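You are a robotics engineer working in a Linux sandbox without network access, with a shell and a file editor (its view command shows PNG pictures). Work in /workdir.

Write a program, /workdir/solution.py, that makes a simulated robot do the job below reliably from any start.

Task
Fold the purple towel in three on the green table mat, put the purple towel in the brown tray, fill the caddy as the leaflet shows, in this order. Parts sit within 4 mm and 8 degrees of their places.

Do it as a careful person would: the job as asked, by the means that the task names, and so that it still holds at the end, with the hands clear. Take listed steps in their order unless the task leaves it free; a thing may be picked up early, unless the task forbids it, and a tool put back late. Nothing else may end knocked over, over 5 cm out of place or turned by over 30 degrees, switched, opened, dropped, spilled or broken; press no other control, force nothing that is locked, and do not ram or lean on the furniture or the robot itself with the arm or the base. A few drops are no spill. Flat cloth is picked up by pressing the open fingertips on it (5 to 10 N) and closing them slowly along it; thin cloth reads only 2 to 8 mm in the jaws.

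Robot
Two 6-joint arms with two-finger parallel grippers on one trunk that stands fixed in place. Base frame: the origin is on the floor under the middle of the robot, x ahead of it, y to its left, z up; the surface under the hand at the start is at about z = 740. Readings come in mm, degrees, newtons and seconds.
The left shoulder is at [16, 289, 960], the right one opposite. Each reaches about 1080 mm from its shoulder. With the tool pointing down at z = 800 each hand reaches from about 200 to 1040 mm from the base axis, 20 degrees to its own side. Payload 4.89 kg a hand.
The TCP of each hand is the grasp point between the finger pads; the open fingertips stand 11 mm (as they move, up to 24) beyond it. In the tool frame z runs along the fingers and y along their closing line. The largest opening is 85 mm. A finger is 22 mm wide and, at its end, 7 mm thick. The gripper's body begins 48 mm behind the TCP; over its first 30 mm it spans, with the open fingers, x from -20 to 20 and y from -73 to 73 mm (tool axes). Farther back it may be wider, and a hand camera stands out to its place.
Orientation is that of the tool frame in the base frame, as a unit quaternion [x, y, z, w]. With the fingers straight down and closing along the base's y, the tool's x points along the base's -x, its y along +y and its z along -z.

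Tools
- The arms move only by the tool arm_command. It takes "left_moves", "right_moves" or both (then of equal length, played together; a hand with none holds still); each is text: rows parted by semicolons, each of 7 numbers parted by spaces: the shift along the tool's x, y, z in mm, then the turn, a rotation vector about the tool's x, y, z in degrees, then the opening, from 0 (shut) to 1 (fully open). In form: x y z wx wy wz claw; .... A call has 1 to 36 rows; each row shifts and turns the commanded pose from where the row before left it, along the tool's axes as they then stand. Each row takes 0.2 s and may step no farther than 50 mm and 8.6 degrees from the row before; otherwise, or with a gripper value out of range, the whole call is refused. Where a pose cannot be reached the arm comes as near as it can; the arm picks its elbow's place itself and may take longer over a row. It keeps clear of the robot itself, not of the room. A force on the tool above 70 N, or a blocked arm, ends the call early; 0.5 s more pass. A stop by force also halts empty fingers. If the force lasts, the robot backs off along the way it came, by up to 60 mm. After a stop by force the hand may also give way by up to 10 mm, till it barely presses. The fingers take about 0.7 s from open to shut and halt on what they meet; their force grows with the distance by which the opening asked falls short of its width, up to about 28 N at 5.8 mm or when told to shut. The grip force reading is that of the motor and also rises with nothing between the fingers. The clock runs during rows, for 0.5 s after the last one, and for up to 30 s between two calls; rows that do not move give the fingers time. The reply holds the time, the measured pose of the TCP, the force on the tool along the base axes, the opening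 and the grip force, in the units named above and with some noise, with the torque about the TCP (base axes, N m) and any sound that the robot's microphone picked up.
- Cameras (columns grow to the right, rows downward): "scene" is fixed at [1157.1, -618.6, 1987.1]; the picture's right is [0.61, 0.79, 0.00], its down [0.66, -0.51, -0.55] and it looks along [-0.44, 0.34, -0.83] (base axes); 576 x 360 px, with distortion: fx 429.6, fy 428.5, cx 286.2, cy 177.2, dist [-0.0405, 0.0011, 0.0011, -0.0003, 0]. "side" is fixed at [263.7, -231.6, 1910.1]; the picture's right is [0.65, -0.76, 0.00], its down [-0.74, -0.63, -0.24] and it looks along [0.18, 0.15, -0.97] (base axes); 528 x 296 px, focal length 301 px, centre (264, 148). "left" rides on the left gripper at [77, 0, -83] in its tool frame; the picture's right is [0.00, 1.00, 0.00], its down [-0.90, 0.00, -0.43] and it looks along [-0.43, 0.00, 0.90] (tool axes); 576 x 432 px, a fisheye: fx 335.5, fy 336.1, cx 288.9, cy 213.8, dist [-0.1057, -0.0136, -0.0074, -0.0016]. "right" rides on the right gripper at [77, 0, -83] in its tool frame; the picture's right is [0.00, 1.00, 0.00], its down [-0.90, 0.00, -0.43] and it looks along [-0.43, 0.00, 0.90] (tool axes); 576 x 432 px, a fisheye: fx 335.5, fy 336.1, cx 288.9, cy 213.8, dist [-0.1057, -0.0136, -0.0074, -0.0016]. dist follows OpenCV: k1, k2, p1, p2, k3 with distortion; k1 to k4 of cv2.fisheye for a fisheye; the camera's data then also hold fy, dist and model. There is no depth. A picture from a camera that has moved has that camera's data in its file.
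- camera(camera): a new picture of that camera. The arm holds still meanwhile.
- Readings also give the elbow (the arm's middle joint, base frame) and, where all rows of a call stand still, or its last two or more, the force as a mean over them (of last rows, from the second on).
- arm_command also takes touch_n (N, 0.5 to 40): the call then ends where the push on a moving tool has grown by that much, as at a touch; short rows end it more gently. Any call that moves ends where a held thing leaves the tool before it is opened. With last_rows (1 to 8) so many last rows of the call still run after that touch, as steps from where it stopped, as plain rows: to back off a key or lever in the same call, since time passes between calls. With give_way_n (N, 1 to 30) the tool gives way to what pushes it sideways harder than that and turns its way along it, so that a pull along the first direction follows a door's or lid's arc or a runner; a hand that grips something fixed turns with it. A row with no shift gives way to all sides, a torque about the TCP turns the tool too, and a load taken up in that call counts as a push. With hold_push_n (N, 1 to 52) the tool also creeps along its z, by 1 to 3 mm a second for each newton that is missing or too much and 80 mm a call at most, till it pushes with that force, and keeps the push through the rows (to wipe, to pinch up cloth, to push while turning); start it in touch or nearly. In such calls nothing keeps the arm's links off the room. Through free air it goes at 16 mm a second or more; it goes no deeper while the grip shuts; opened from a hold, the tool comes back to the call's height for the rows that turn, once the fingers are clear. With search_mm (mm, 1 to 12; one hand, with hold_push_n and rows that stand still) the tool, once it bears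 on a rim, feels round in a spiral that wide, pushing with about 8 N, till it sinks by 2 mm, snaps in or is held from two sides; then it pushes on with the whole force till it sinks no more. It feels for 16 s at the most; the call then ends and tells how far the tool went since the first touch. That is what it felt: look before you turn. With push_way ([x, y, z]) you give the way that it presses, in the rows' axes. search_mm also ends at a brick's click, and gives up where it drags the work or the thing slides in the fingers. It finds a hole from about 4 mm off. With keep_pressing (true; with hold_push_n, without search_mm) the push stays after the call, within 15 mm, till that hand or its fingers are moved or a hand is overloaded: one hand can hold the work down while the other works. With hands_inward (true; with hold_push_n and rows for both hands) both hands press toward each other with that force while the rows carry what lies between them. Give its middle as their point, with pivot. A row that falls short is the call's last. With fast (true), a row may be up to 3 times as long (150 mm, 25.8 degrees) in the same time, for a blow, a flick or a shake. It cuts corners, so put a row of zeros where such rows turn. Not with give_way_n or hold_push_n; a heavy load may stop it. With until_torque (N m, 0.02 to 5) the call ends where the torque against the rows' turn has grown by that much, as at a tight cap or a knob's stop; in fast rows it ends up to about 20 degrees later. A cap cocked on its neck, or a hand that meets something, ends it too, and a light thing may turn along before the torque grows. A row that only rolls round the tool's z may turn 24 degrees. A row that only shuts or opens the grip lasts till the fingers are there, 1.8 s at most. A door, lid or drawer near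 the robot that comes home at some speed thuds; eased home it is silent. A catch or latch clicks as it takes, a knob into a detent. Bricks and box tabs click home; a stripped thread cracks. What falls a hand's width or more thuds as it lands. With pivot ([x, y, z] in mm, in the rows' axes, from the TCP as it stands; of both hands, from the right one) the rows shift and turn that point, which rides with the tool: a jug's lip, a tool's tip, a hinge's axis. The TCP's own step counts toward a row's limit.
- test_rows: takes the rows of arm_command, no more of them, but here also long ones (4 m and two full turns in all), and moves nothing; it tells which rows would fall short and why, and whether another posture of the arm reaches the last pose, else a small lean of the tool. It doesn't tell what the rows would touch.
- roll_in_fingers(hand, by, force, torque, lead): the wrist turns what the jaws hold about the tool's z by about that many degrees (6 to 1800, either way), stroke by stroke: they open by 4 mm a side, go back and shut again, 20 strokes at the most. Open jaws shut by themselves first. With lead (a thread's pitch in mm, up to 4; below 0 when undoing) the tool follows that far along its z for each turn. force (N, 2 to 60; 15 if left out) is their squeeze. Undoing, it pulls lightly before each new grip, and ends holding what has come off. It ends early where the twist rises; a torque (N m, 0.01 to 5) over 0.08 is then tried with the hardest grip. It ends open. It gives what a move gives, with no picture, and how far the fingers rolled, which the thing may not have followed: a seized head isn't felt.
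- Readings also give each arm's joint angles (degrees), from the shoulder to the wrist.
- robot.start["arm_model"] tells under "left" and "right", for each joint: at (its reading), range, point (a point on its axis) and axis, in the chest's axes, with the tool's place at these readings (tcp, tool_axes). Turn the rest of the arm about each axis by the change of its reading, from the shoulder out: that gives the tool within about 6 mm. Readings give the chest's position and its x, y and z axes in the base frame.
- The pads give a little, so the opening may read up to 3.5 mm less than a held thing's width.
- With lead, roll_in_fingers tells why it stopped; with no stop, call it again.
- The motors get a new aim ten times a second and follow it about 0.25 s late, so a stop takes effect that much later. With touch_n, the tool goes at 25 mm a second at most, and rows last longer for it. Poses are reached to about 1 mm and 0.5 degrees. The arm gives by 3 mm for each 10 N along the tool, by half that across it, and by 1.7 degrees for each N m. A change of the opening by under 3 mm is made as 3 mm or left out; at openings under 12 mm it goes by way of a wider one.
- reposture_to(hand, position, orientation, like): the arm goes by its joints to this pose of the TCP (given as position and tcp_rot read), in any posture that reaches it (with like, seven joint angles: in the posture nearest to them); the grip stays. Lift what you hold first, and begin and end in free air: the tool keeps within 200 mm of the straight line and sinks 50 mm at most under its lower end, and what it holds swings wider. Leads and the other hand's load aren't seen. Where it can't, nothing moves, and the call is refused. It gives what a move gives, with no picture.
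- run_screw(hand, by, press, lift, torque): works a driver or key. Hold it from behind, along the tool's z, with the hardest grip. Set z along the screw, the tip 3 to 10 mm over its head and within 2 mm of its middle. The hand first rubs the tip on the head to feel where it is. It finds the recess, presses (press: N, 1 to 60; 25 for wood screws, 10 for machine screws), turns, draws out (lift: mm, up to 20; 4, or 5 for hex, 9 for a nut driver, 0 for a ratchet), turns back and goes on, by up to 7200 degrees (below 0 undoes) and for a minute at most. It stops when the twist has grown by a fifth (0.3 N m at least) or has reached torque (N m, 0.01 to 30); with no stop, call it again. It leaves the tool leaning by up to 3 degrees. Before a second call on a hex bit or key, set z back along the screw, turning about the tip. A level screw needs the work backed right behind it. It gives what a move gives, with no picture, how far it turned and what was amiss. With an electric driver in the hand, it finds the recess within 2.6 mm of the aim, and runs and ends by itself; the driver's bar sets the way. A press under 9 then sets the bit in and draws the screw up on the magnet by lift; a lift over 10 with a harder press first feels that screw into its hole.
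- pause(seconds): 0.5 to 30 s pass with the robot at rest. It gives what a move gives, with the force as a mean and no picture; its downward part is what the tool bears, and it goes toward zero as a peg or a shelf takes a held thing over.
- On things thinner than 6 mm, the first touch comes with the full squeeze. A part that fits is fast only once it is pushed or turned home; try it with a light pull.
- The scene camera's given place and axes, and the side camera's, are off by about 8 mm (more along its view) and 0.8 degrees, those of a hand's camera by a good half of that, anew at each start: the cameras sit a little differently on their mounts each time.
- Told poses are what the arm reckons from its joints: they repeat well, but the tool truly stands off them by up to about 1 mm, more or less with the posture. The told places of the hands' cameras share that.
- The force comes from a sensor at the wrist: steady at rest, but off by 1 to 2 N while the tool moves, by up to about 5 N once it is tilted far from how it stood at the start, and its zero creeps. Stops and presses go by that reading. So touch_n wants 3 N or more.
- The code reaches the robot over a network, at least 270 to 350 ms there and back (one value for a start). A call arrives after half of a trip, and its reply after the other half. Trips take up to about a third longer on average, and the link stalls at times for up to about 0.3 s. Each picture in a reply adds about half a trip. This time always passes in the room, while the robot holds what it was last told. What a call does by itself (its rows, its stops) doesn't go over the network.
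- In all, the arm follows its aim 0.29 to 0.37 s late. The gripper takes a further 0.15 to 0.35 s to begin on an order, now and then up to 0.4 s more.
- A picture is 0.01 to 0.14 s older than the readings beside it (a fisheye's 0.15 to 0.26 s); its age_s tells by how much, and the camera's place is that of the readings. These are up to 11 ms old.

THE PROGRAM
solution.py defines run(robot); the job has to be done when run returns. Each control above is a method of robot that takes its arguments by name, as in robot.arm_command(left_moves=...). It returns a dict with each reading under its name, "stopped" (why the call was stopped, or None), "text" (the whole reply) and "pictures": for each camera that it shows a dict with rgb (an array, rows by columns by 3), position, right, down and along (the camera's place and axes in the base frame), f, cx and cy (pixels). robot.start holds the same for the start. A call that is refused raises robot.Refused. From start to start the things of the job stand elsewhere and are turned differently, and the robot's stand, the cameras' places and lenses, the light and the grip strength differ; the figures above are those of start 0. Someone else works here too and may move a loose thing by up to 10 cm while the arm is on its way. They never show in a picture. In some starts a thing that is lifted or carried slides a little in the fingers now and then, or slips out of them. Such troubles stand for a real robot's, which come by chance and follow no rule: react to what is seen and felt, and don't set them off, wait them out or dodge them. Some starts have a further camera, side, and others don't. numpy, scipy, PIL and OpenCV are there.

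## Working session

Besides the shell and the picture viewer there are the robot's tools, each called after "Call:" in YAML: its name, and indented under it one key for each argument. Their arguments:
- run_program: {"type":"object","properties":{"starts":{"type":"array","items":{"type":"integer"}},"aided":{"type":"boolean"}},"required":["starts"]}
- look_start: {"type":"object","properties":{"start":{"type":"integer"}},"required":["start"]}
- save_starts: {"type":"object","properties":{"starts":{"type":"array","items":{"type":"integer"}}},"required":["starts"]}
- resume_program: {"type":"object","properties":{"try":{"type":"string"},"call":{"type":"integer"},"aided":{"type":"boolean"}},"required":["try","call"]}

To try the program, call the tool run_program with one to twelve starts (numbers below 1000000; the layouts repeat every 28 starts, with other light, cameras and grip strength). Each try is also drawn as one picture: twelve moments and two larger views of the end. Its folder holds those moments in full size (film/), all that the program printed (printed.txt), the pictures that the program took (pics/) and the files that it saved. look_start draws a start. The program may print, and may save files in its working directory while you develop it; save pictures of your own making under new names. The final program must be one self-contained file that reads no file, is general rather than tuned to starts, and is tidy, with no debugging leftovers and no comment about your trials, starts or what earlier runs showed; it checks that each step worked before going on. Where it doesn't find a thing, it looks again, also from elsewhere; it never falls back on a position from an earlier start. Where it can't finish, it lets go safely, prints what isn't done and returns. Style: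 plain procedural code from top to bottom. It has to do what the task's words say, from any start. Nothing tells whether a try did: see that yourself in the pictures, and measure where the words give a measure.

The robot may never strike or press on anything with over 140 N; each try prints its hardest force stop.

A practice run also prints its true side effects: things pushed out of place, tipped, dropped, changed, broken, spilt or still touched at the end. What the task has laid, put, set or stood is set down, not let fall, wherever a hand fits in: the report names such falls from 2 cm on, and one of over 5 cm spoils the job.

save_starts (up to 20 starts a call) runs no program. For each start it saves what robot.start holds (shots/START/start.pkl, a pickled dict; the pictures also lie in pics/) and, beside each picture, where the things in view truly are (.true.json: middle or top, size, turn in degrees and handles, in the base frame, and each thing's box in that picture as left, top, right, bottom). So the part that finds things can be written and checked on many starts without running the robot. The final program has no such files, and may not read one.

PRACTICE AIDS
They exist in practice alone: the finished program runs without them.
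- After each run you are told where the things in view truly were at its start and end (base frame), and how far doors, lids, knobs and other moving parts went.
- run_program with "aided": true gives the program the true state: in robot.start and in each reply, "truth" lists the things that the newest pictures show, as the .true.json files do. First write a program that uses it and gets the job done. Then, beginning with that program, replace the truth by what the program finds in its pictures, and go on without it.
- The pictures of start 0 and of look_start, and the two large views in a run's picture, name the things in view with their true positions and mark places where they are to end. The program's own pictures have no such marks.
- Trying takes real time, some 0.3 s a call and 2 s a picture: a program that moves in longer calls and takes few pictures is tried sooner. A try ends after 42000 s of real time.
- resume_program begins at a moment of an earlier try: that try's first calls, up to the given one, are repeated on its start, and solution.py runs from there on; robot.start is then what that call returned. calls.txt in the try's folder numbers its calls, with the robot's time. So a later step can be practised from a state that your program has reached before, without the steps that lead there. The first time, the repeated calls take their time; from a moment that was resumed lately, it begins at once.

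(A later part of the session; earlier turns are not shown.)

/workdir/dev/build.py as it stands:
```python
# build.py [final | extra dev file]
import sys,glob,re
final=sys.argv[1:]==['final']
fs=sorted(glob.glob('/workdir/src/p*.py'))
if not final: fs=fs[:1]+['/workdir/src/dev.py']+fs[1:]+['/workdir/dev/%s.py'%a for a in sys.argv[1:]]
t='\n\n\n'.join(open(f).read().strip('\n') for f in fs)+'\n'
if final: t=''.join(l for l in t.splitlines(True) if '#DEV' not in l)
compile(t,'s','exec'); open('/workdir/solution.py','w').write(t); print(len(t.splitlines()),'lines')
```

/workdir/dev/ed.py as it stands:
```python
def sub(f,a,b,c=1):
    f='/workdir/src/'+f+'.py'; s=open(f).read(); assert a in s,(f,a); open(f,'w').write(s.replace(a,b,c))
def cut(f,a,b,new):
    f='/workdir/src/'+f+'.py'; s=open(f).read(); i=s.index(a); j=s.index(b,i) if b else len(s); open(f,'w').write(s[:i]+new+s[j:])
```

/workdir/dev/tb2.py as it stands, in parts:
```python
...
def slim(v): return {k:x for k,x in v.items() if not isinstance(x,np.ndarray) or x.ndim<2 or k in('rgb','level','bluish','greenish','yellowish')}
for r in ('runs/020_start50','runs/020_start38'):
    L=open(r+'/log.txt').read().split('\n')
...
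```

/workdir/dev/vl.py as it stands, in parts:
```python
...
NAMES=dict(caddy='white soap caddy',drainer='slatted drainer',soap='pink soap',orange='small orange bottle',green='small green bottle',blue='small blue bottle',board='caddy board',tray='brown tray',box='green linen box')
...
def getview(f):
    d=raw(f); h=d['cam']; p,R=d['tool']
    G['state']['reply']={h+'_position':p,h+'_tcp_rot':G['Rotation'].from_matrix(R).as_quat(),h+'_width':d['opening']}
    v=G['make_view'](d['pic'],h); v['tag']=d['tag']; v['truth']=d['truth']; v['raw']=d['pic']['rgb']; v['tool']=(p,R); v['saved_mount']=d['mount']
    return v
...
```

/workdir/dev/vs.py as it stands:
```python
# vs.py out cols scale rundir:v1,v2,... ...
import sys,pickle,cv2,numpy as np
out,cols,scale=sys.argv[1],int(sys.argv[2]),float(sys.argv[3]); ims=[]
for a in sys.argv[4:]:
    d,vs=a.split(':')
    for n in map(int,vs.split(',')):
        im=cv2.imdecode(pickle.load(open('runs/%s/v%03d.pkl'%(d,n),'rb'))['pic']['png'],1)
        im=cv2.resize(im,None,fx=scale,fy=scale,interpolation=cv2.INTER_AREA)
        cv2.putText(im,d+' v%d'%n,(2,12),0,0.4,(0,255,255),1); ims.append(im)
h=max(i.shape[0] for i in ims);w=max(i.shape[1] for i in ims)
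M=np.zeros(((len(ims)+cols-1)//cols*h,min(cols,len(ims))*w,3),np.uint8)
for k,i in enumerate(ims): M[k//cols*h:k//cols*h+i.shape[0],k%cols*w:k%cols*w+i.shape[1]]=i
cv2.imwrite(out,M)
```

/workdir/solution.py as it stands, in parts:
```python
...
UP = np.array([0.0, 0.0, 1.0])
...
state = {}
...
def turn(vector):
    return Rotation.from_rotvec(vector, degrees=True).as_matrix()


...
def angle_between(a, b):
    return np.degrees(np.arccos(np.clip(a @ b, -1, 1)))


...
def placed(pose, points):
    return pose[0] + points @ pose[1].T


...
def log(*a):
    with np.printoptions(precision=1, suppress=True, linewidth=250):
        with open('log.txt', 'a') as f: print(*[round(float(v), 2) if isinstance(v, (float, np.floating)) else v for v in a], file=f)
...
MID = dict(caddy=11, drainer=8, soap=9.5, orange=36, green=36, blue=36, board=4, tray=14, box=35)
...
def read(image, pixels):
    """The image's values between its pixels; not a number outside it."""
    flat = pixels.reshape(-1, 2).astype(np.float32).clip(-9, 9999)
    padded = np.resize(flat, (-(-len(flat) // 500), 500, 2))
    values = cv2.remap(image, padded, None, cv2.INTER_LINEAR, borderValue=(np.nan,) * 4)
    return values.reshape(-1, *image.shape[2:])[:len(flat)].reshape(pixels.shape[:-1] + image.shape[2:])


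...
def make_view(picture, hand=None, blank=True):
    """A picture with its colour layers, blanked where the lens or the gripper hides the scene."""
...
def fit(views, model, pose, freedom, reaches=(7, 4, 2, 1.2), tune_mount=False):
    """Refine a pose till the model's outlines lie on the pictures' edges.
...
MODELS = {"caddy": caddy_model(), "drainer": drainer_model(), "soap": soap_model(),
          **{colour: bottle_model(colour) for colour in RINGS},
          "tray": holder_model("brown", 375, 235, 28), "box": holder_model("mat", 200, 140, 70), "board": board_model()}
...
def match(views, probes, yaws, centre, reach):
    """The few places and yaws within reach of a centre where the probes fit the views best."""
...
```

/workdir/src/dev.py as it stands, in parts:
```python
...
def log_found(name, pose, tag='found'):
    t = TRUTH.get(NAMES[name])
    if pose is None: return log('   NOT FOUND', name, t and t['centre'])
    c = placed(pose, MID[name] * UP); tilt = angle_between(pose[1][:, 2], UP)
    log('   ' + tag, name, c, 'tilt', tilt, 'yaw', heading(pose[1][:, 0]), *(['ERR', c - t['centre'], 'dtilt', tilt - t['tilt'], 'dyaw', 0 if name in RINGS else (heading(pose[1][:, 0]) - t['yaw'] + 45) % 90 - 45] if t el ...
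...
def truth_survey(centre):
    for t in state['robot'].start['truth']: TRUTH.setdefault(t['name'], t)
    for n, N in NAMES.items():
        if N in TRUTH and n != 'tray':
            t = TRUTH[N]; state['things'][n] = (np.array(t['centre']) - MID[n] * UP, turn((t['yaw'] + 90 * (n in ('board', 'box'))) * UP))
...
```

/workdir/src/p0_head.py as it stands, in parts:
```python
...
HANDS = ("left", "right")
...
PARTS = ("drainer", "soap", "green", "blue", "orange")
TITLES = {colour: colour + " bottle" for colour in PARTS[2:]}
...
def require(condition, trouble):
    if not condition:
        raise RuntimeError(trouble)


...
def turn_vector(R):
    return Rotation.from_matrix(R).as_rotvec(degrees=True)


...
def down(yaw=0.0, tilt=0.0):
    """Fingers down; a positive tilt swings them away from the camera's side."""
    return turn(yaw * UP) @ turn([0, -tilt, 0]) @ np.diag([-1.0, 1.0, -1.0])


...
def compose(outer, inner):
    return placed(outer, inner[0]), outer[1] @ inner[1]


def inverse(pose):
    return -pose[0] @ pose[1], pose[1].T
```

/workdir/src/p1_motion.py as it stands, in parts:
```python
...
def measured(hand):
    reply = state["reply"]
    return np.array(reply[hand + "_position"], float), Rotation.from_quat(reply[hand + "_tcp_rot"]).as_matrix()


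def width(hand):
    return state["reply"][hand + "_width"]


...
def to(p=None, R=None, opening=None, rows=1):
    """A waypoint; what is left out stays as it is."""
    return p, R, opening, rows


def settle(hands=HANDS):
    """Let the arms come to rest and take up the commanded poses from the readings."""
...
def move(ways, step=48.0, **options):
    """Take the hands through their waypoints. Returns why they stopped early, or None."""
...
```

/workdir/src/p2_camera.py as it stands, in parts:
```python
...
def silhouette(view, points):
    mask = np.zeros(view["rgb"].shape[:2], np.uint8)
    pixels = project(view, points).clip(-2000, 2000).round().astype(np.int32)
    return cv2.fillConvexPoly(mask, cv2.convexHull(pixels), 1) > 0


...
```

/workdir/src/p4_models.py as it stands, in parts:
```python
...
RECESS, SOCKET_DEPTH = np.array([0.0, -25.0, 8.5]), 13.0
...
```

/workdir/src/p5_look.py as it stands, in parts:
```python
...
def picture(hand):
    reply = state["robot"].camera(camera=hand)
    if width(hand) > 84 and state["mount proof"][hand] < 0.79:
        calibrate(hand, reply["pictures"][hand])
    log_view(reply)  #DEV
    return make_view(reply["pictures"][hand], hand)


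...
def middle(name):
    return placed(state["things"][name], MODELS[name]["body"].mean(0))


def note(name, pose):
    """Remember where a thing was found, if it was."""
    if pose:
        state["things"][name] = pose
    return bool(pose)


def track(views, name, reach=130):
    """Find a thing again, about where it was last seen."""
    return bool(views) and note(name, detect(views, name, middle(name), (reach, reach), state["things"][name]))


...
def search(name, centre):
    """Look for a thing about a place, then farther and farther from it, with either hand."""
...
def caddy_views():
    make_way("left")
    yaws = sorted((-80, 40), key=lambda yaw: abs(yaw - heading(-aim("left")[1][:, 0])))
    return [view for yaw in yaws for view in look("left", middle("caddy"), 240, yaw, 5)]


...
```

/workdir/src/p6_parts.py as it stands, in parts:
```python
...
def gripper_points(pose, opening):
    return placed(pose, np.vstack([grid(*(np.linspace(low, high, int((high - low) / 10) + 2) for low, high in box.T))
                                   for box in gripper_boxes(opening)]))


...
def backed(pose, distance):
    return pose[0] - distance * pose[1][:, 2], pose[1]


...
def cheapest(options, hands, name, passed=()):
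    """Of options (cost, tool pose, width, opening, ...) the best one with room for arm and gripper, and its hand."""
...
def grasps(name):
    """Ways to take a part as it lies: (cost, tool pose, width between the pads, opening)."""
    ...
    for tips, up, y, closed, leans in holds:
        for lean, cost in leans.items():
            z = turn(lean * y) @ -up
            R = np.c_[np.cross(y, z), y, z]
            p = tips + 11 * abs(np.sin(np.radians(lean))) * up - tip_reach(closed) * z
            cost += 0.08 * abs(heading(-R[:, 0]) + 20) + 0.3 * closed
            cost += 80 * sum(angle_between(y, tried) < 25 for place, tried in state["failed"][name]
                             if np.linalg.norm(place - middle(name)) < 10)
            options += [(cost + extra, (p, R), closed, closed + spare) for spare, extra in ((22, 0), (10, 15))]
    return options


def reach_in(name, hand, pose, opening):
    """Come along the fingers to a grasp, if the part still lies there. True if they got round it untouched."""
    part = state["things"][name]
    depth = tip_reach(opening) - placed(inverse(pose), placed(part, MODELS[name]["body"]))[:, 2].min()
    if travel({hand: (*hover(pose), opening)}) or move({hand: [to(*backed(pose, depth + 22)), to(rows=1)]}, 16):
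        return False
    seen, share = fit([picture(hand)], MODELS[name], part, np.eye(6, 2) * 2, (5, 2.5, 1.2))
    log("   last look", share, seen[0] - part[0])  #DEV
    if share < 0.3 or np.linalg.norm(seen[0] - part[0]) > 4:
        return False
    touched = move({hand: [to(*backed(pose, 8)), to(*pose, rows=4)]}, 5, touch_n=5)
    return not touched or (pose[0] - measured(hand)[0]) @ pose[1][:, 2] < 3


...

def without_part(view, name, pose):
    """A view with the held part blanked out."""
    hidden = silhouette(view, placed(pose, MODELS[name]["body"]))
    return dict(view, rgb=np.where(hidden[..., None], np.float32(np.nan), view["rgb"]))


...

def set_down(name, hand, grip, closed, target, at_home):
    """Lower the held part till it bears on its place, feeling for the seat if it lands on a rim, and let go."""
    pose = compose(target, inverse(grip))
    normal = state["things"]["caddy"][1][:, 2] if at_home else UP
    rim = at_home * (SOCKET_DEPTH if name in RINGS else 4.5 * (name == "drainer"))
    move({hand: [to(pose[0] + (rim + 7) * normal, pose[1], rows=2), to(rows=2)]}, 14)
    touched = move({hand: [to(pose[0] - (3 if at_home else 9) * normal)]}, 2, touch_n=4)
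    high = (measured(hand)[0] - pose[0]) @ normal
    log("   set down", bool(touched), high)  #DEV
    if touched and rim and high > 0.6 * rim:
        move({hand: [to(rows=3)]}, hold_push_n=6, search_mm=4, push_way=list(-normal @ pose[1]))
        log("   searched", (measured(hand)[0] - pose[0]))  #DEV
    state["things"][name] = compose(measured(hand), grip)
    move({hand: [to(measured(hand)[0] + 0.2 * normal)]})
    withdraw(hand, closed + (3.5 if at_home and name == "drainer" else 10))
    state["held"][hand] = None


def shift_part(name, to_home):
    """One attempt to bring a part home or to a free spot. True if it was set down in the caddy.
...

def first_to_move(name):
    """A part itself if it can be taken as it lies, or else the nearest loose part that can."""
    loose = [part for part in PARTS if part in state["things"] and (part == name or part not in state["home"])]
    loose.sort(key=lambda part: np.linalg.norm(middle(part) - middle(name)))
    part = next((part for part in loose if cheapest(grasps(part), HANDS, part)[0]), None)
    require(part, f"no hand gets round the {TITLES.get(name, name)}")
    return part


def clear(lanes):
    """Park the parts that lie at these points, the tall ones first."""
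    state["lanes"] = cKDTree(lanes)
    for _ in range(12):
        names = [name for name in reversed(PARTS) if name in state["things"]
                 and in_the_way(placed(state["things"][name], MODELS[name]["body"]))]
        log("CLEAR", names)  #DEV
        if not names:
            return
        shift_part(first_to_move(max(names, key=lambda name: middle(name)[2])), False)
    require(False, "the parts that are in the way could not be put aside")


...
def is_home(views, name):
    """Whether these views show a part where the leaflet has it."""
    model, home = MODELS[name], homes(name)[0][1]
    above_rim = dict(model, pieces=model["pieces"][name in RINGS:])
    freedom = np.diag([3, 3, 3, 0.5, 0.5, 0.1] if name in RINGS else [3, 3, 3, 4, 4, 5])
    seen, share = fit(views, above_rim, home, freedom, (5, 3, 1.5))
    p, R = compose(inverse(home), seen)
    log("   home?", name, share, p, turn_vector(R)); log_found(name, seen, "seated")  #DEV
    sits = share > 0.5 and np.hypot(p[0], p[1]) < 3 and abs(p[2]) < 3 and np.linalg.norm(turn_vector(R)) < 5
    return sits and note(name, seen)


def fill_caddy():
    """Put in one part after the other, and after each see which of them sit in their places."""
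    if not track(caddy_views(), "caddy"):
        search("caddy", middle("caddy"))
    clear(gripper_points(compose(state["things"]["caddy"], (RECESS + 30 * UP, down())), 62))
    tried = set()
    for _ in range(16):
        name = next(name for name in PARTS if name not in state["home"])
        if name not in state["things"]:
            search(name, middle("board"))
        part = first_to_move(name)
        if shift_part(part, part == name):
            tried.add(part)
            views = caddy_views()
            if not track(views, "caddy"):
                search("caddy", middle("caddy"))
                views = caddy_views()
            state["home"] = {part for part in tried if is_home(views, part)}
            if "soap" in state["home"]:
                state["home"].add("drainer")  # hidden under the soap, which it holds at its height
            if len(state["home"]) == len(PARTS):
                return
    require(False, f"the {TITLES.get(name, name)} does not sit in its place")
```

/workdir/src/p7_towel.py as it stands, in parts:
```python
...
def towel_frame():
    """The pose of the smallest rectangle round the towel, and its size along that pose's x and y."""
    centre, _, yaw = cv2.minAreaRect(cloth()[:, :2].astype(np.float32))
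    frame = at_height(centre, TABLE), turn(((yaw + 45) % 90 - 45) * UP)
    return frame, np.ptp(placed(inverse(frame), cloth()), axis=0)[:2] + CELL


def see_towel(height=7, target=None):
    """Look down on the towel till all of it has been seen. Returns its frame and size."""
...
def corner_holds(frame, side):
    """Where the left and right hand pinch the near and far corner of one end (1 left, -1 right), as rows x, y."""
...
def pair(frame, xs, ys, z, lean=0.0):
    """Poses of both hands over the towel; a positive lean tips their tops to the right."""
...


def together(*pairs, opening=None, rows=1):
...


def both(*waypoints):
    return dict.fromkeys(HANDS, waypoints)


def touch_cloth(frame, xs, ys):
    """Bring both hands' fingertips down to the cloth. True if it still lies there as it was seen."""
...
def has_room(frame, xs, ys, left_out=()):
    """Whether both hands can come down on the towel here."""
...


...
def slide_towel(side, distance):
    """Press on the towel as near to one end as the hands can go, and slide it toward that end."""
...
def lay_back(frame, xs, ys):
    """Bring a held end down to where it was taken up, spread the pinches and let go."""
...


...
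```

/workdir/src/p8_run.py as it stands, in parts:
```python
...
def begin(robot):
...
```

```bash
cd /workdir && python3 dev/vs.py /tmp/a.png 3 0.8 035_start25:75,79 020_start50:33 035_start24:45 035_start2:12 035_start19:59; grep -A12 "^PLACE soap True" runs/035_start24/log.txt | sed -E 's/  +/ /g' | cut -c1-150
```

```text
PLACE soap True [700.5 141.3 774.1] [ 0. 0. -1.] 4.84
 t=377.6 l [699.8 141.5 826.7] e [-0.5 0.3 -0.7] F [-0.2 -0.4 -0.3] w 56.1 
 view 45 left 
 in hand 0.85 [-0.1 0. 1.1] [-0. 0.2 -0. ]
 felt soap [700. 141.5 810.8] tilt 0.85 yaw 94.93 ERR [-1. -0.5 3.8] dtilt -4.15 dyaw -0.07
 seen soap [700.1 141.6 809.7] tilt 0.66 yaw 94.93 ERR [-0.9 -0.4 2.7] dtilt -4.34 dyaw -0.07
 caddy under it 0.87 [ 0. -0.1 0.1]
 found caddy [675.8 139.2 760.3] tilt 0.64 yaw 94.78 ERR [0.8 0.2 1.3] dtilt 0.64 dyaw -0.22
 t=380.1 l [700.2 141.7 805.6] e [-0.1 0.6 -0.9] F [ 0.1 -0.3 0. ] w 56.1 
 t=381.7 l [700.2 141.5 805.1] e [-0.2 0.4 8.6] F [ 0.4 -0.3 2.2] w 56.1 {'touch_n': 4} stopped in row 4 (left hand): the force on the tool changed by
 set down True 5.62
 t=384.2 l [700.1 141.5 805.1] e [ 0. 0. -0.2] F [ 0. -0.5 1.2] w 56.1 
 t=387.4 l [698.7 141.4 875.1] e [ 0. -0. -0.2] F [-0.3 -0.1 0.1] w 66.0 
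```

View /tmp/a.png

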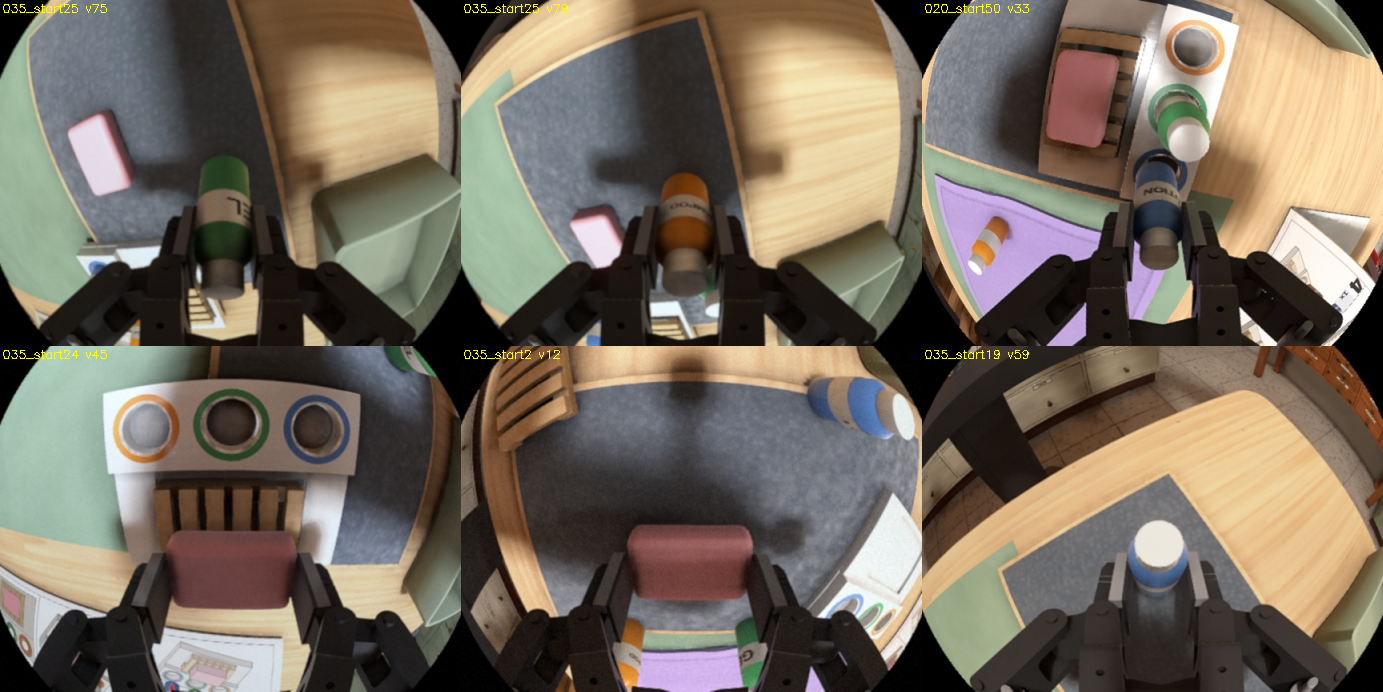

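```bash
cd /workdir && cat dev/vl.py | head -30; cat > dev/inhand.py <<'E'
import re,glob,sys,pickle,time,numpy as np,cv2
sys.path.insert(0,'/workdir'); import solution as S
from solution import *
S.log=lambda *a:None
def load(d,n):
    r=pickle.load(open('%s/v%03d.pkl'%(d,n),'rb')); pic=dict(r['pic']); pic['rgb']=cv2.imdecode(pic.pop('png'),1)[...,::-1].copy(); h=r['cam']
    state['reply']={h+'_position':r['tool'][0],h+'_tcp_rot':Rotation.from_matrix(r['tool'][1]).as_quat(),h+'_width':r['opening']}
    state['mount']={h:r['mount']}
    return make_view(pic,h),r,pic
def cases(dirs):
    for d in dirs:
        L=open(d+'/log.txt').read().split('\n')
        for i,l in enumerate(L):
            m=re.match(r'   felt (\w+) \[([^\]]*)\] tilt (\S+) yaw (\S+) ERR',l)
            if m and float(m[3])<2.6:
                name=m[1]; yield d,int(L[i-2].split()[1]),name,(np.array(m[2].split(),float)-MID[name]*UP,turn(float(m[4])*UP))
def slid(tool,pose,dz,a):
    x,y,z=tool[1].T; c=tool[0]+12*z
    return c+turn(a*y)@(pose[0]-c)-dz*UP, turn(a*y)@pose[1]
def inhand(view,name,tool,pose,verbose=False):
    x,y,z=tool[1].T
    lever=np.radians(np.cross(y,pose[0]-tool[0]-12*z))
    freedom=np.c_[np.r_[x,0,0,0],np.r_[0.3*y,0,0,0],np.r_[2*z,0,0,0],np.r_[3*lever,3*y]]
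    F=[(*fit([view],MODELS[name],slid(tool,pose,dz,a),freedom,(4,2,0.8)),dz,a) for dz in (0,9) for a in (0,-14,14)]
    return F
if __name__=='__main__':
    for d,n,name,pose in cases(sorted(glob.glob('runs/035_*'))+['runs/020_start50','runs/025_start22']):
        view,r,_=load(d,n); t=r['truth'][NAMES[name]]
        F=inhand(view,name,r['tool'],pose)
        e=lambda p:np.linalg.norm(placed(p,MID[name]*UP)-t['centre'])
        print(d[5:].replace('start',''),n,name[:4],'T%d e%.0f'%(t['tilt'],e(pose)),' '.join('%.2f:e%.0f,t%.0f'%(f[1],e(f[0]),angle_between(f[0][1][:,2],UP)) for f in F))
E
python3 dev/build.py >/dev/null; python3 dev/inhand.py 2>&1 | awk 'NR%2==0 || /T[4-9]|T1[0-9]| e[4-9] | e1[0-9] /' | head -50
```

```text
import pickle,glob,cv2,numpy as np,os,sys,warnings
G={}
def load_src(*names):
    for n in names: exec(compile(open('/workdir/src/'+n+'.py').read(),n,'exec'),G)
    G['log']=lambda *a: (print(*[np.round(v,2) if isinstance(v,(float,np.floating,np.ndarray)) else v for v in a]) if G.get('VERBOSE') else None)
    G['log_found']=lambda *a:None
    G['state'].update(mount={'left':np.zeros(6),'right':np.zeros(6)},things={})
    return G
def raw(f):
    d=pickle.load(open(f,'rb')); p=dict(d['pic']); p['rgb']=cv2.imdecode(p.pop('png'),1)[...,::-1].copy(); d['pic']=p
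    return d
def runs(pat='01[89]_*'): return sorted(glob.glob('/workdir/runs/'+pat),key=lambda r:int(r.split('start')[1])%28)
NAMES=dict(caddy='white soap caddy',drainer='slatted drainer',soap='pink soap',orange='small orange bottle',green='small green bottle',blue='small blue bottle',board='caddy board',tray='brown tray',box='green linen box')
np.set_printoptions(precision=1,suppress=True,linewidth=220)
def tile(ims,cols,out='/tmp/m.jpg'):
    h=max(i.shape[0] for i in ims);w=max(i.shape[1] for i in ims)
    M=np.zeros((-(-len(ims)//cols)*h,cols*w,3),np.uint8)
    for k,i in enumerate(ims): M[k//cols*h:k//cols*h+i.shape[0],k%cols*w:k%cols*w+i.shape[1]]=np.nan_to_num(i if i.ndim==3 else i[...,None]).clip(0,255)
    cv2.imwrite(out,M[...,::-1],[1,92])
def getview(f):
    d=raw(f); h=d['cam']; p,R=d['tool']
    G['state']['reply']={h+'_position':p,h+'_tcp_rot':G['Rotation'].from_matrix(R).as_quat(),h+'_width':d['opening']}
    v=G['make_view'](d['pic'],h); v['tag']=d['tag']; v['truth']=d['truth']; v['raw']=d['pic']['rgb']; v['tool']=(p,R); v['saved_mount']=d['mount']
    return v
def views(r,tags=None):
    return [getview(f) for f in sorted(glob.glob(r+'/v*.pkl')) if tags is None or pickle.load(open(f,'rb'))['tag'] in tags]
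PAL=dict(purple=(150,60,200),pink=(255,120,170),brown=(70,25,10),blue=(0,60,255),green=(0,220,0),orange=(255,120,0),wood=(130,120,50),mat=(50,100,60),white=(150,150,150),grey=(60,60,80))
def classimg(v): return sum(v[k][...,None]*np.array(c) for k,c in PAL.items())
def calib(r,n=7):
    G['state']['mount']={'left':np.zeros(6),'right':np.zeros(6)}; G['state']['mount proof']={'left':0,'right':0}
035_1 35 drai T0 e1 0.88:e1,t0 0.88:e2,t1 0.83:e1,t0 0.21:e12,t6 0.83:e3,t2 0.26:e9,t11
035_12 12 gree T0 e1 0.83:e1,t0 0.43:e3,t10 0.40:e3,t11 0.47:e8,t3 0.44:e10,t9 0.33:e7,t14
035_13 12 oran T0 e1 0.94:e1,t0 0.40:e3,t9 0.41:e2,t11 0.51:e7,t4 0.50:e10,t10 0.24:e6,t14
035_14 12 oran T0 e1 0.85:e1,t0 0.47:e2,t10 0.39:e4,t11 0.53:e7,t3 0.45:e11,t9 0.38:e7,t14
035_14 36 drai T1 e1 0.84:e1,t1 0.84:e1,t1 0.84:e2,t1 0.53:e2,t1 0.84:e3,t2 0.27:e8,t12
035_14 48 gree T2 e0 0.76:e1,t1 0.34:e2,t9 0.58:e5,t17 0.63:e5,t2 0.30:e11,t11 0.28:e8,t19
035_19 12 oran T1 e1 0.76:e1,t0 0.57:e3,t8 0.44:e2,t12 0.42:e7,t4 0.46:e11,t10 0.29:e6,t14
035_2 12 soap T0 e9 0.08:e8,t0 0.06:e8,t14 0.47:e5,t16 1.00:e1,t1 0.84:e2,t13 0.56:e3,t8
035_2 44 soap T1 e1 0.94:e1,t0 0.46:e1,t13 0.78:e3,t5 0.76:e4,t5 0.73:e8,t15 0.55:e5,t15
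035_2 56 blue T1 e1 0.76:e1,t1 0.50:e3,t10 0.56:e4,t17 0.34:e7,t4 0.53:e10,t10 0.45:e6,t18
035_23 12 gree T2 e0 0.95:e1,t2 0.89:e1,t5 0.67:e3,t4 0.43:e8,t4 0.60:e3,t17 0.22:e13,t15
035_24 12 oran T0 e1 0.87:e1,t0 0.42:e4,t10 0.32:e2,t10 0.52:e6,t3 0.41:e9,t9 0.28:e6,t13
035_24 20 soap T1 e2 0.88:e1,t0 0.44:e2,t12 0.84:e3,t3 0.79:e2,t3 0.57:e7,t13 0.58:e4,t15
035_24 45 soap T5 e4 0.77:e3,t0 0.94:e1,t12 0.80:e7,t7 0.74:e1,t4 0.96:e2,t14 0.50:e1,t14
035_24 57 blue T0 e1 0.75:e1,t0 0.40:e4,t11 0.48:e4,t17 0.34:e6,t3 0.44:e9,t9 0.46:e6,t19
035_25 12 oran T1 e1 0.87:e1,t0 0.43:e3,t10 0.47:e3,t11 0.54:e4,t1 0.44:e9,t8 0.30:e6,t13
035_25 43 soap T1 e1 0.94:e0,t1 0.50:e1,t12 0.78:e3,t5 0.88:e2,t2 0.75:e8,t14 0.59:e4,t14
035_25 67 soap T1 e2 0.98:e1,t1 0.98:e2,t11 0.85:e4,t6 0.98:e1,t3 0.87:e3,t14 0.54:e4,t14
035_25 75 gree T16 e4 0.41:e4,t4 0.16:e6,t13 0.56:e2,t16 0.36:e12,t8 0.08:e12,t13 0.64:e9,t13
035_25 79 oran T1 e2 0.85:e1,t1 0.45:e3,t10 0.32:e3,t12 0.39:e8,t6 0.45:e11,t11 0.25:e7,t15
035_25 87 gree T0 e1 0.92:e0,t0 0.44:e3,t9 0.34:e3,t11 0.38:e6,t3 0.55:e10,t10 0.30:e6,t14
035_25 95 gree T0 e1 0.80:e1,t0 0.52:e3,t10 0.42:e3,t12 0.33:e8,t3 0.33:e10,t10 0.35:e6,t14
035_25 103 gree T1 e1 0.79:e1,t0 0.59:e3,t9 0.38:e2,t12 0.50:e7,t3 0.67:e10,t9 0.27:e6,t14
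035_5 12 oran T0 e1 0.88:e1,t0 0.45:e3,t9 0.48:e2,t8 0.48:e6,t3 0.43:e9,t9 0.41:e6,t13
035_6 16 blue T0 e1 0.87:e1,t1 0.46:e2,t8 0.51:e2,t4 0.72:e5,t0 0.60:e10,t9 0.35:e7,t13
035_6 40 soap T3 e1 0.94:e1,t2 0.42:e1,t13 0.77:e2,t6 0.76:e4,t3 0.72:e9,t11 0.53:e6,t15
035_6 52 blue T1 e1 0.70:e1,t1 0.33:e3,t11 0.52:e5,t17 0.48:e8,t2 0.48:e11,t8 0.41:e7,t18
035_8 12 oran T0 e1 0.77:e1,t0 0.24:e3,t13 0.23:e3,t13 0.48:e9,t1 0.43:e9,t6 0.14:e9,t14
035_8 61 drai T0 e1 0.92:e1,t0 0.91:e1,t1 0.89:e1,t0 0.68:e2,t1 0.88:e3,t2 0.36:e7,t14
035_8 67 soap T4 e2 0.92:e1,t3 0.43:e2,t12 0.80:e3,t6 0.73:e4,t1 0.53:e8,t12 0.52:e4,t15
035_8 73 gree T1 e1 0.69:e1,t1 0.62:e4,t7 0.59:e3,t17 0.35:e6,t3 0.56:e10,t9 0.45:e6,t18
035_8 85 oran T1 e0 0.74:e0,t0 0.55:e3,t9 0.47:e4,t17 0.37:e7,t4 0.46:e10,t10 0.45:e7,t18
020_50 13 drai T1 e4 0.80:e1,t1 0.32:e3,t15 0.80:e2,t1 0.84:e2,t1 0.85:e3,t1 0.26:e7,t12
020_50 18 soap T1 e1 0.98:e1,t1 0.96:e3,t4 0.71:e3,t5 0.94:e3,t3 0.62:e8,t13 0.56:e6,t14
020_50 28 blue T1 e2 0.65:e2,t0 0.43:e2,t9 0.45:e6,t20 0.48:e9,t3 0.45:e13,t9 0.39:e9,t21
020_50 33 blue T3 e11 0.28:e12,t3 0.02:e12,t15 0.29:e10,t10 0.64:e1,t2 0.49:e4,t10 0.64:e3,t14
020_50 44 blue T2 e4 0.76:e2,t3 0.62:e1,t4 0.52:e5,t10 0.24:e12,t0 0.48:e13,t12 0.32:e8,t12
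020_50 60 oran T0 e4 0.71:e1,t1 0.43:e6,t8 0.42:e5,t14 0.21:e14,t1 0.43:e12,t11 0.26:e13,t12
020_50 76 oran T1 e4 0.74:e2,t1 0.64:e1,t8 0.49:e4,t13 0.31:e13,t0 0.51:e13,t11 0.44:e8,t15
025_22 10 soap T2 e6 0.86:e2,t2 0.54:e4,t12 0.58:e7,t9 0.92:e1,t0 0.56:e5,t12 0.63:e2,t13
```

```bash
cd /workdir && cat dev/ed.py && cat > /tmp/e.py <<'E'
import sys; sys.path.insert(0,'dev')
from ed import *
f='src/p6_parts.py'
sub(f,'''move({hand: [to(*backed(pose, depth + 22)), to(rows=1)]}, 16):
        return False
''','''move({hand: [to(*backed(pose, depth + 22))]}, 16):
        return False
    settle([hand])
''')
sub(f,'for spare, extra in ((22, 0), (10, 15))]','for spare, extra in ((22, 0), (10, 15), (4, 90))]')
cut(f,'def without_part(','def set_down(','''def without_parts(view):
    """A view with the parts blanked out."""
    hidden = np.any([silhouette(view, placed(pose, MODELS[name]["body"]))
                     for name, pose in state["things"].items() if name in PARTS], axis=0)
    return dict(view, rgb=np.where(hidden[..., None], np.float32(np.nan), view["rgb"]))


def caddy_stayed(views):
    """Whether the caddy still stands about where it stood; if so, its place is brought up to date."""
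    found, share = fit([without_parts(view) for view in views], MODELS["caddy"], state["things"]["caddy"],
                       np.diag([2, 2, 0.01, 0.01, 0.01, 1]), (6, 4, 2, 1))
    log("   caddy again", share, found[0] - state["things"]["caddy"][0]); log_found("caddy", found)  #DEV
    return share > 0.4 and note("caddy", found)


def seen_in_hand(view, name, tool, grip):
    """The pose of a held part, which may have slid down or turned between the pads."""
    (p, R), (x, y, z), pads = compose(tool, grip), tool[1].T, backed(tool, -12)[0]
    lever = np.radians(np.cross(y, p - pads))
    freedom = np.c_[np.r_[x, 0, 0, 0], np.r_[0.3 * y, 0, 0, 0], np.r_[2 * z, 0, 0, 0], np.r_[2 * lever, 2 * y]]
    fits = [fit([view], MODELS[name], compose((pads - slid * UP, turn(angle * y)), (p - pads, R)), freedom, (5, 3, 1.5, 0.8))
            for slid, angle in ((0, 0), (6, 0), (12, 0), (0, 15), (0, -15))]
    seen, share = max(fits, key=lambda result: result[1] + 0.15 * (result is fits[0]))
    log("   in hand", share, (seen[0] - p) @ tool[1], turn_vector(seen[1] @ R.T) @ tool[1]); log_found(name, (p, R), "felt"); log_found(name, seen, "seen")  #DEV
    return seen if share > 0.45 and np.linalg.norm(seen[0] - p) > 1.2 else (p, R)


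def recheck(name, hand, grip, target, at_home):
    """Look at the part in the fingers and at the caddy under it. Returns grip and target, or None if amiss."""
    settle([hand])
    view, tool, caddy = picture(hand), measured(hand), state["things"]["caddy"]
    note(name, seen_in_hand(view, name, tool, grip))
    if at_home and not caddy_stayed([view]):
        return None
    return compose(inverse(tool), state["things"][name]), compose(state["things"]["caddy"], compose(inverse(caddy), target))


''')
cut(f,'def first_to_move(','def clear(','''def first_to_move(name):
    """A part itself if it can be taken as it lies, or else the nearest loose neighbour that can."""
    distances = {part: np.linalg.norm(middle(part) - middle(name)) for part in PARTS
                 if part in state["things"] and (part == name or part not in state["home"])}
    near = sorted((part for part in distances if distances[part] < 130), key=distances.get)
    part = next((part for part in near if cheapest(grasps(part), HANDS, part)[0]), None)
    require(part, f"no hand gets round the {TITLES.get(name, name)}")
    return part


''')
cut(f,'def fill_caddy(',None,'''def see_caddy():
    """Look at the caddy from two sides, wherever it stands by now. Returns the views."""
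    views = caddy_views()
    if views and caddy_stayed(views):
        return views
    if not track(views, "caddy"):
        search("caddy", middle("caddy"))
    views = caddy_views()
    track(views, "caddy", 20)
    return views


def fill_caddy():
    """Put in one part after the other, and after each see which of them sit in their places."""
    see_caddy()
    clear(gripper_points(compose(state["things"]["caddy"], (RECESS + 30 * UP, down())), 62))
    for _ in range(18):
        name = next(name for name in PARTS if name not in state["home"])
        if name not in state["things"]:
            search(name, middle("board"))
        part = first_to_move(name)
        if shift_part(part, part == name):
            views = see_caddy()
            state["home"] = {part for part in state["home"] | {name} if is_home(views, part)}
            if "soap" in state["home"] or name == "soap":
                state["home"].add("drainer")  # hidden under the soap
            if len(state["home"]) == len(PARTS):
                return
    require(False, f"the {TITLES.get(name, name)} does not sit in its place")
''')
sub(f,'share > 0.5 and np.hypot(p[0], p[1]) < 3 and abs(p[2]) < 3 and np.linalg.norm(turn_vector(R)) < 5','share > 0.5 and np.hypot(p[0], p[1]) < 3.2 and abs(p[2]) < 3.5 and np.linalg.norm(turn_vector(R)) < 5')
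E
python3 /tmp/e.py; tail -5 src/p6_parts.py
```

```text
def sub(f,a,b,c=1):
    f='/workdir/src/'+f+'.py'; s=open(f).read(); assert a in s,(f,a); open(f,'w').write(s.replace(a,b,c))
def cut(f,a,b,new):
    f='/workdir/src/'+f+'.py'; s=open(f).read(); i=s.index(a); j=s.index(b,i) if b else len(s); open(f,'w').write(s[:i]+new+s[j:])
            if "soap" in state["home"]:
                state["home"].add("drainer")  # hidden under the soap, which it holds at its height
            if len(state["home"]) == len(PARTS):
                return
    require(False, f"the {TITLES.get(name, name)} does not sit in its place")Traceback (most recent call last):
  File "/tmp/e.py", line 4, in <module>
    sub(f,'''move({hand: [to(*backed(pose, depth + 22)), to(rows=1)]}, 16):
    ~~~^^^^^^^^^^^^^^^^^^^^^^^^^^^^^^^^^^^^^^^^^^^^^^^^^^^^^^^^^^^^^^^^^^^^
            return False
            ^^^^^^^^^^^^
    ...<2 lines>...
        settle([hand])
        ^^^^^^^^^^^^^^
    ''')
    ^^^^
  File "/workdir/dev/ed.py", line 2, in sub
    f='/workdir/src/'+f+'.py'; s=open(f).read(); assert a in s,(f,a); open(f,'w').write(s.replace(a,b,c))
                                 ~~~~^^^
FileNotFoundError: [Errno 2] No such file or directory: '/workdir/src/src/p6_parts.py.py'
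```

```bash
cd /workdir && sed -i "s#f='src/p6_parts.py'#f='p6_parts'#" /tmp/e.py && python3 /tmp/e.py && cat > dev/x6.py <<'E'
def run(robot):
    global PINCH_OPENING
    begin(robot); truth_survey(None); state['table end'] = -760
    see_towel(7, np.array([520, -110, 740.]))
    for op, dx, dy, F in ((34, 0, 0, 7), (34, 0, 6, 7), (34, 0, 0, 9.5), (34, 7, 0, 7), (34, 0, 0, 7), (34, 0, 11, 7), (42, 0, 4, 7), (34, 0, 0, 7), (34, 0, 6, 7), (42, 0, 4, 7)):
        PINCH_OPENING = op
        frame = towel_frame()[0]; xs, ys = corner_holds(frame, -1); xs = xs + (dx, 0); ys = ys + dy
        if not has_room(frame, xs, ys):
            slide_towel(1, 40); frame = towel_frame()[0]; xs, ys = corner_holds(frame, -1); xs = xs + (dx, 0); ys = ys + dy
        touch_cloth(frame, xs, ys); picture('left')
        move(both(to(rows=5), to(opening=0, rows=8), to(rows=2)), hold_push_n=F)
        w0 = [width(h) for h in HANDS]; picture('left')
        st = move(together(pair(frame, xs, ys + 10, 65), pair(frame, xs, ys + 50, 110)), 18)
        log('TRIAL', op, dx, dy, F, w0, [width(h) for h in HANDS], st)
        lay_back(frame, xs, ys); see_towel()
E
python3 dev/build.py x6
```

```text
1542 lines
```

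Call:
resume_program:
  try: "035_start8"
  call: 118
  aided: true

```text
start 8: the program ran to its end; ended at 736 s after 152 calls; force stops 0; side effects: none; picture: runs/037_start8/film.png
truly, at the start (base frame, mm): purple towel middle [554.0, -159.0, 746.0], its own corners [[405.0, -375.0, 771.0], [694.0, -387.0, 743.0], [703.0, 55.0, 744.0], [410.0, 51.0, 756.0]], 99% lying open; green table mat top [555.0, -160.0, 740.0], turned -90.0 degrees; tray top [565.0, -483.0, 745.0], turned -105.0 degrees; white soap caddy middle [658.0, 169.0, 759.0], turned -91.0 degrees; slatted drainer middle [403.0, 252.0, 753.0], turned -91.0 degrees; pink soap middle [451.0, 27.0, 749.0], turned -134.0 degrees; small orange bottle middle [575.0, 35.0, 758.0], turned -3.0 degrees; small green bottle middle [493.0, 131.0, 784.0], turned 1.0 degrees; small blue bottle middle [504.0, 228.0, 784.0], turned -136.0 degrees; caddy board middle [557.0, 172.0, 744.0], turned -91.0 degrees; green linen box middle [688.0, 373.0, 775.0], turned -89.0 degrees; brown tray middle [565.0, -483.0, 754.0], turned -105.0 degrees
truly, at the end (base frame, mm): purple towel middle [524.0, -169.0, 745.0], its own corners [[400.0, -357.0, 743.0], [690.0, -313.0, 743.0], [670.0, -150.0, 752.0], [383.0, -203.0, 760.0]], 68% lying open; green table mat top [555.0, -160.0, 740.0], turned -90.0 degrees; tray top [569.0, -509.0, 745.0], turned -99.0 degrees; white soap caddy middle [658.0, 169.0, 759.0], turned -91.0 degrees; slatted drainer middle [403.0, 252.0, 753.0], turned -91.0 degrees; pink soap middle [499.0, 327.0, 749.0], turned -120.0 degrees; small orange bottle middle [551.0, 107.0, 784.0], turned -31.0 degrees; small green bottle middle [493.0, 131.0, 784.0],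 turned 1.0 degrees; small blue bottle middle [504.0, 228.0, 784.0], turned -136.0 degrees; green linen box middle [688.0, 373.0, 775.0], turned -89.0 degrees; caddy board middle [557.0, 172.0, 744.0], turned -91.0 degrees
```

```bash
cd /workdir; d=$(ls -d runs/* | tail -1); echo $d; grep -E "TRIAL|view.*left" $d/log.txt | cut -c1-100 | tr '\n' ' ' | sed 's/TRIAL/\nTRIAL/g'
```

```text
runs/037_start8
   view 3 left     view 4 left  
TRIAL 34 0 0 7 [4.5, 6.4] [3.9, 5.3] None    view 7 left     view 8 left  
TRIAL 34 0 6 7 [3.9, 6.4] [3.9, 4.8] None    view 11 left     view 12 left  
TRIAL 34 0 0 9.5 [3.1, 6.4] [3.1, 5.6] None    view 15 left     view 16 left  
TRIAL 34 7 0 7 [5.6, 7.3] [2.8, 5.9] None    view 19 left     view 20 left  
TRIAL 34 0 0 7 [5.6, 3.9] [4.8, 3.9] None    view 23 left     view 24 left  
TRIAL 34 0 11 7 [4.5, 4.8] [4.5, 4.5] None    view 27 left     view 28 left  
TRIAL 42 0 4 7 [7.3, 8.1] [6.4, 6.4] None    view 31 left     view 32 left  
TRIAL 34 0 0 7 [3.6, 3.9] [2.8, 3.9] None    view 35 left     view 36 left  
TRIAL 34 0 6 7 [4.5, 4.8] [4.5, 4.8] None    view 39 left     view 40 left  
TRIAL 42 0 4 7 [8.1, 8.1] [6.7, 6.7] None 
```

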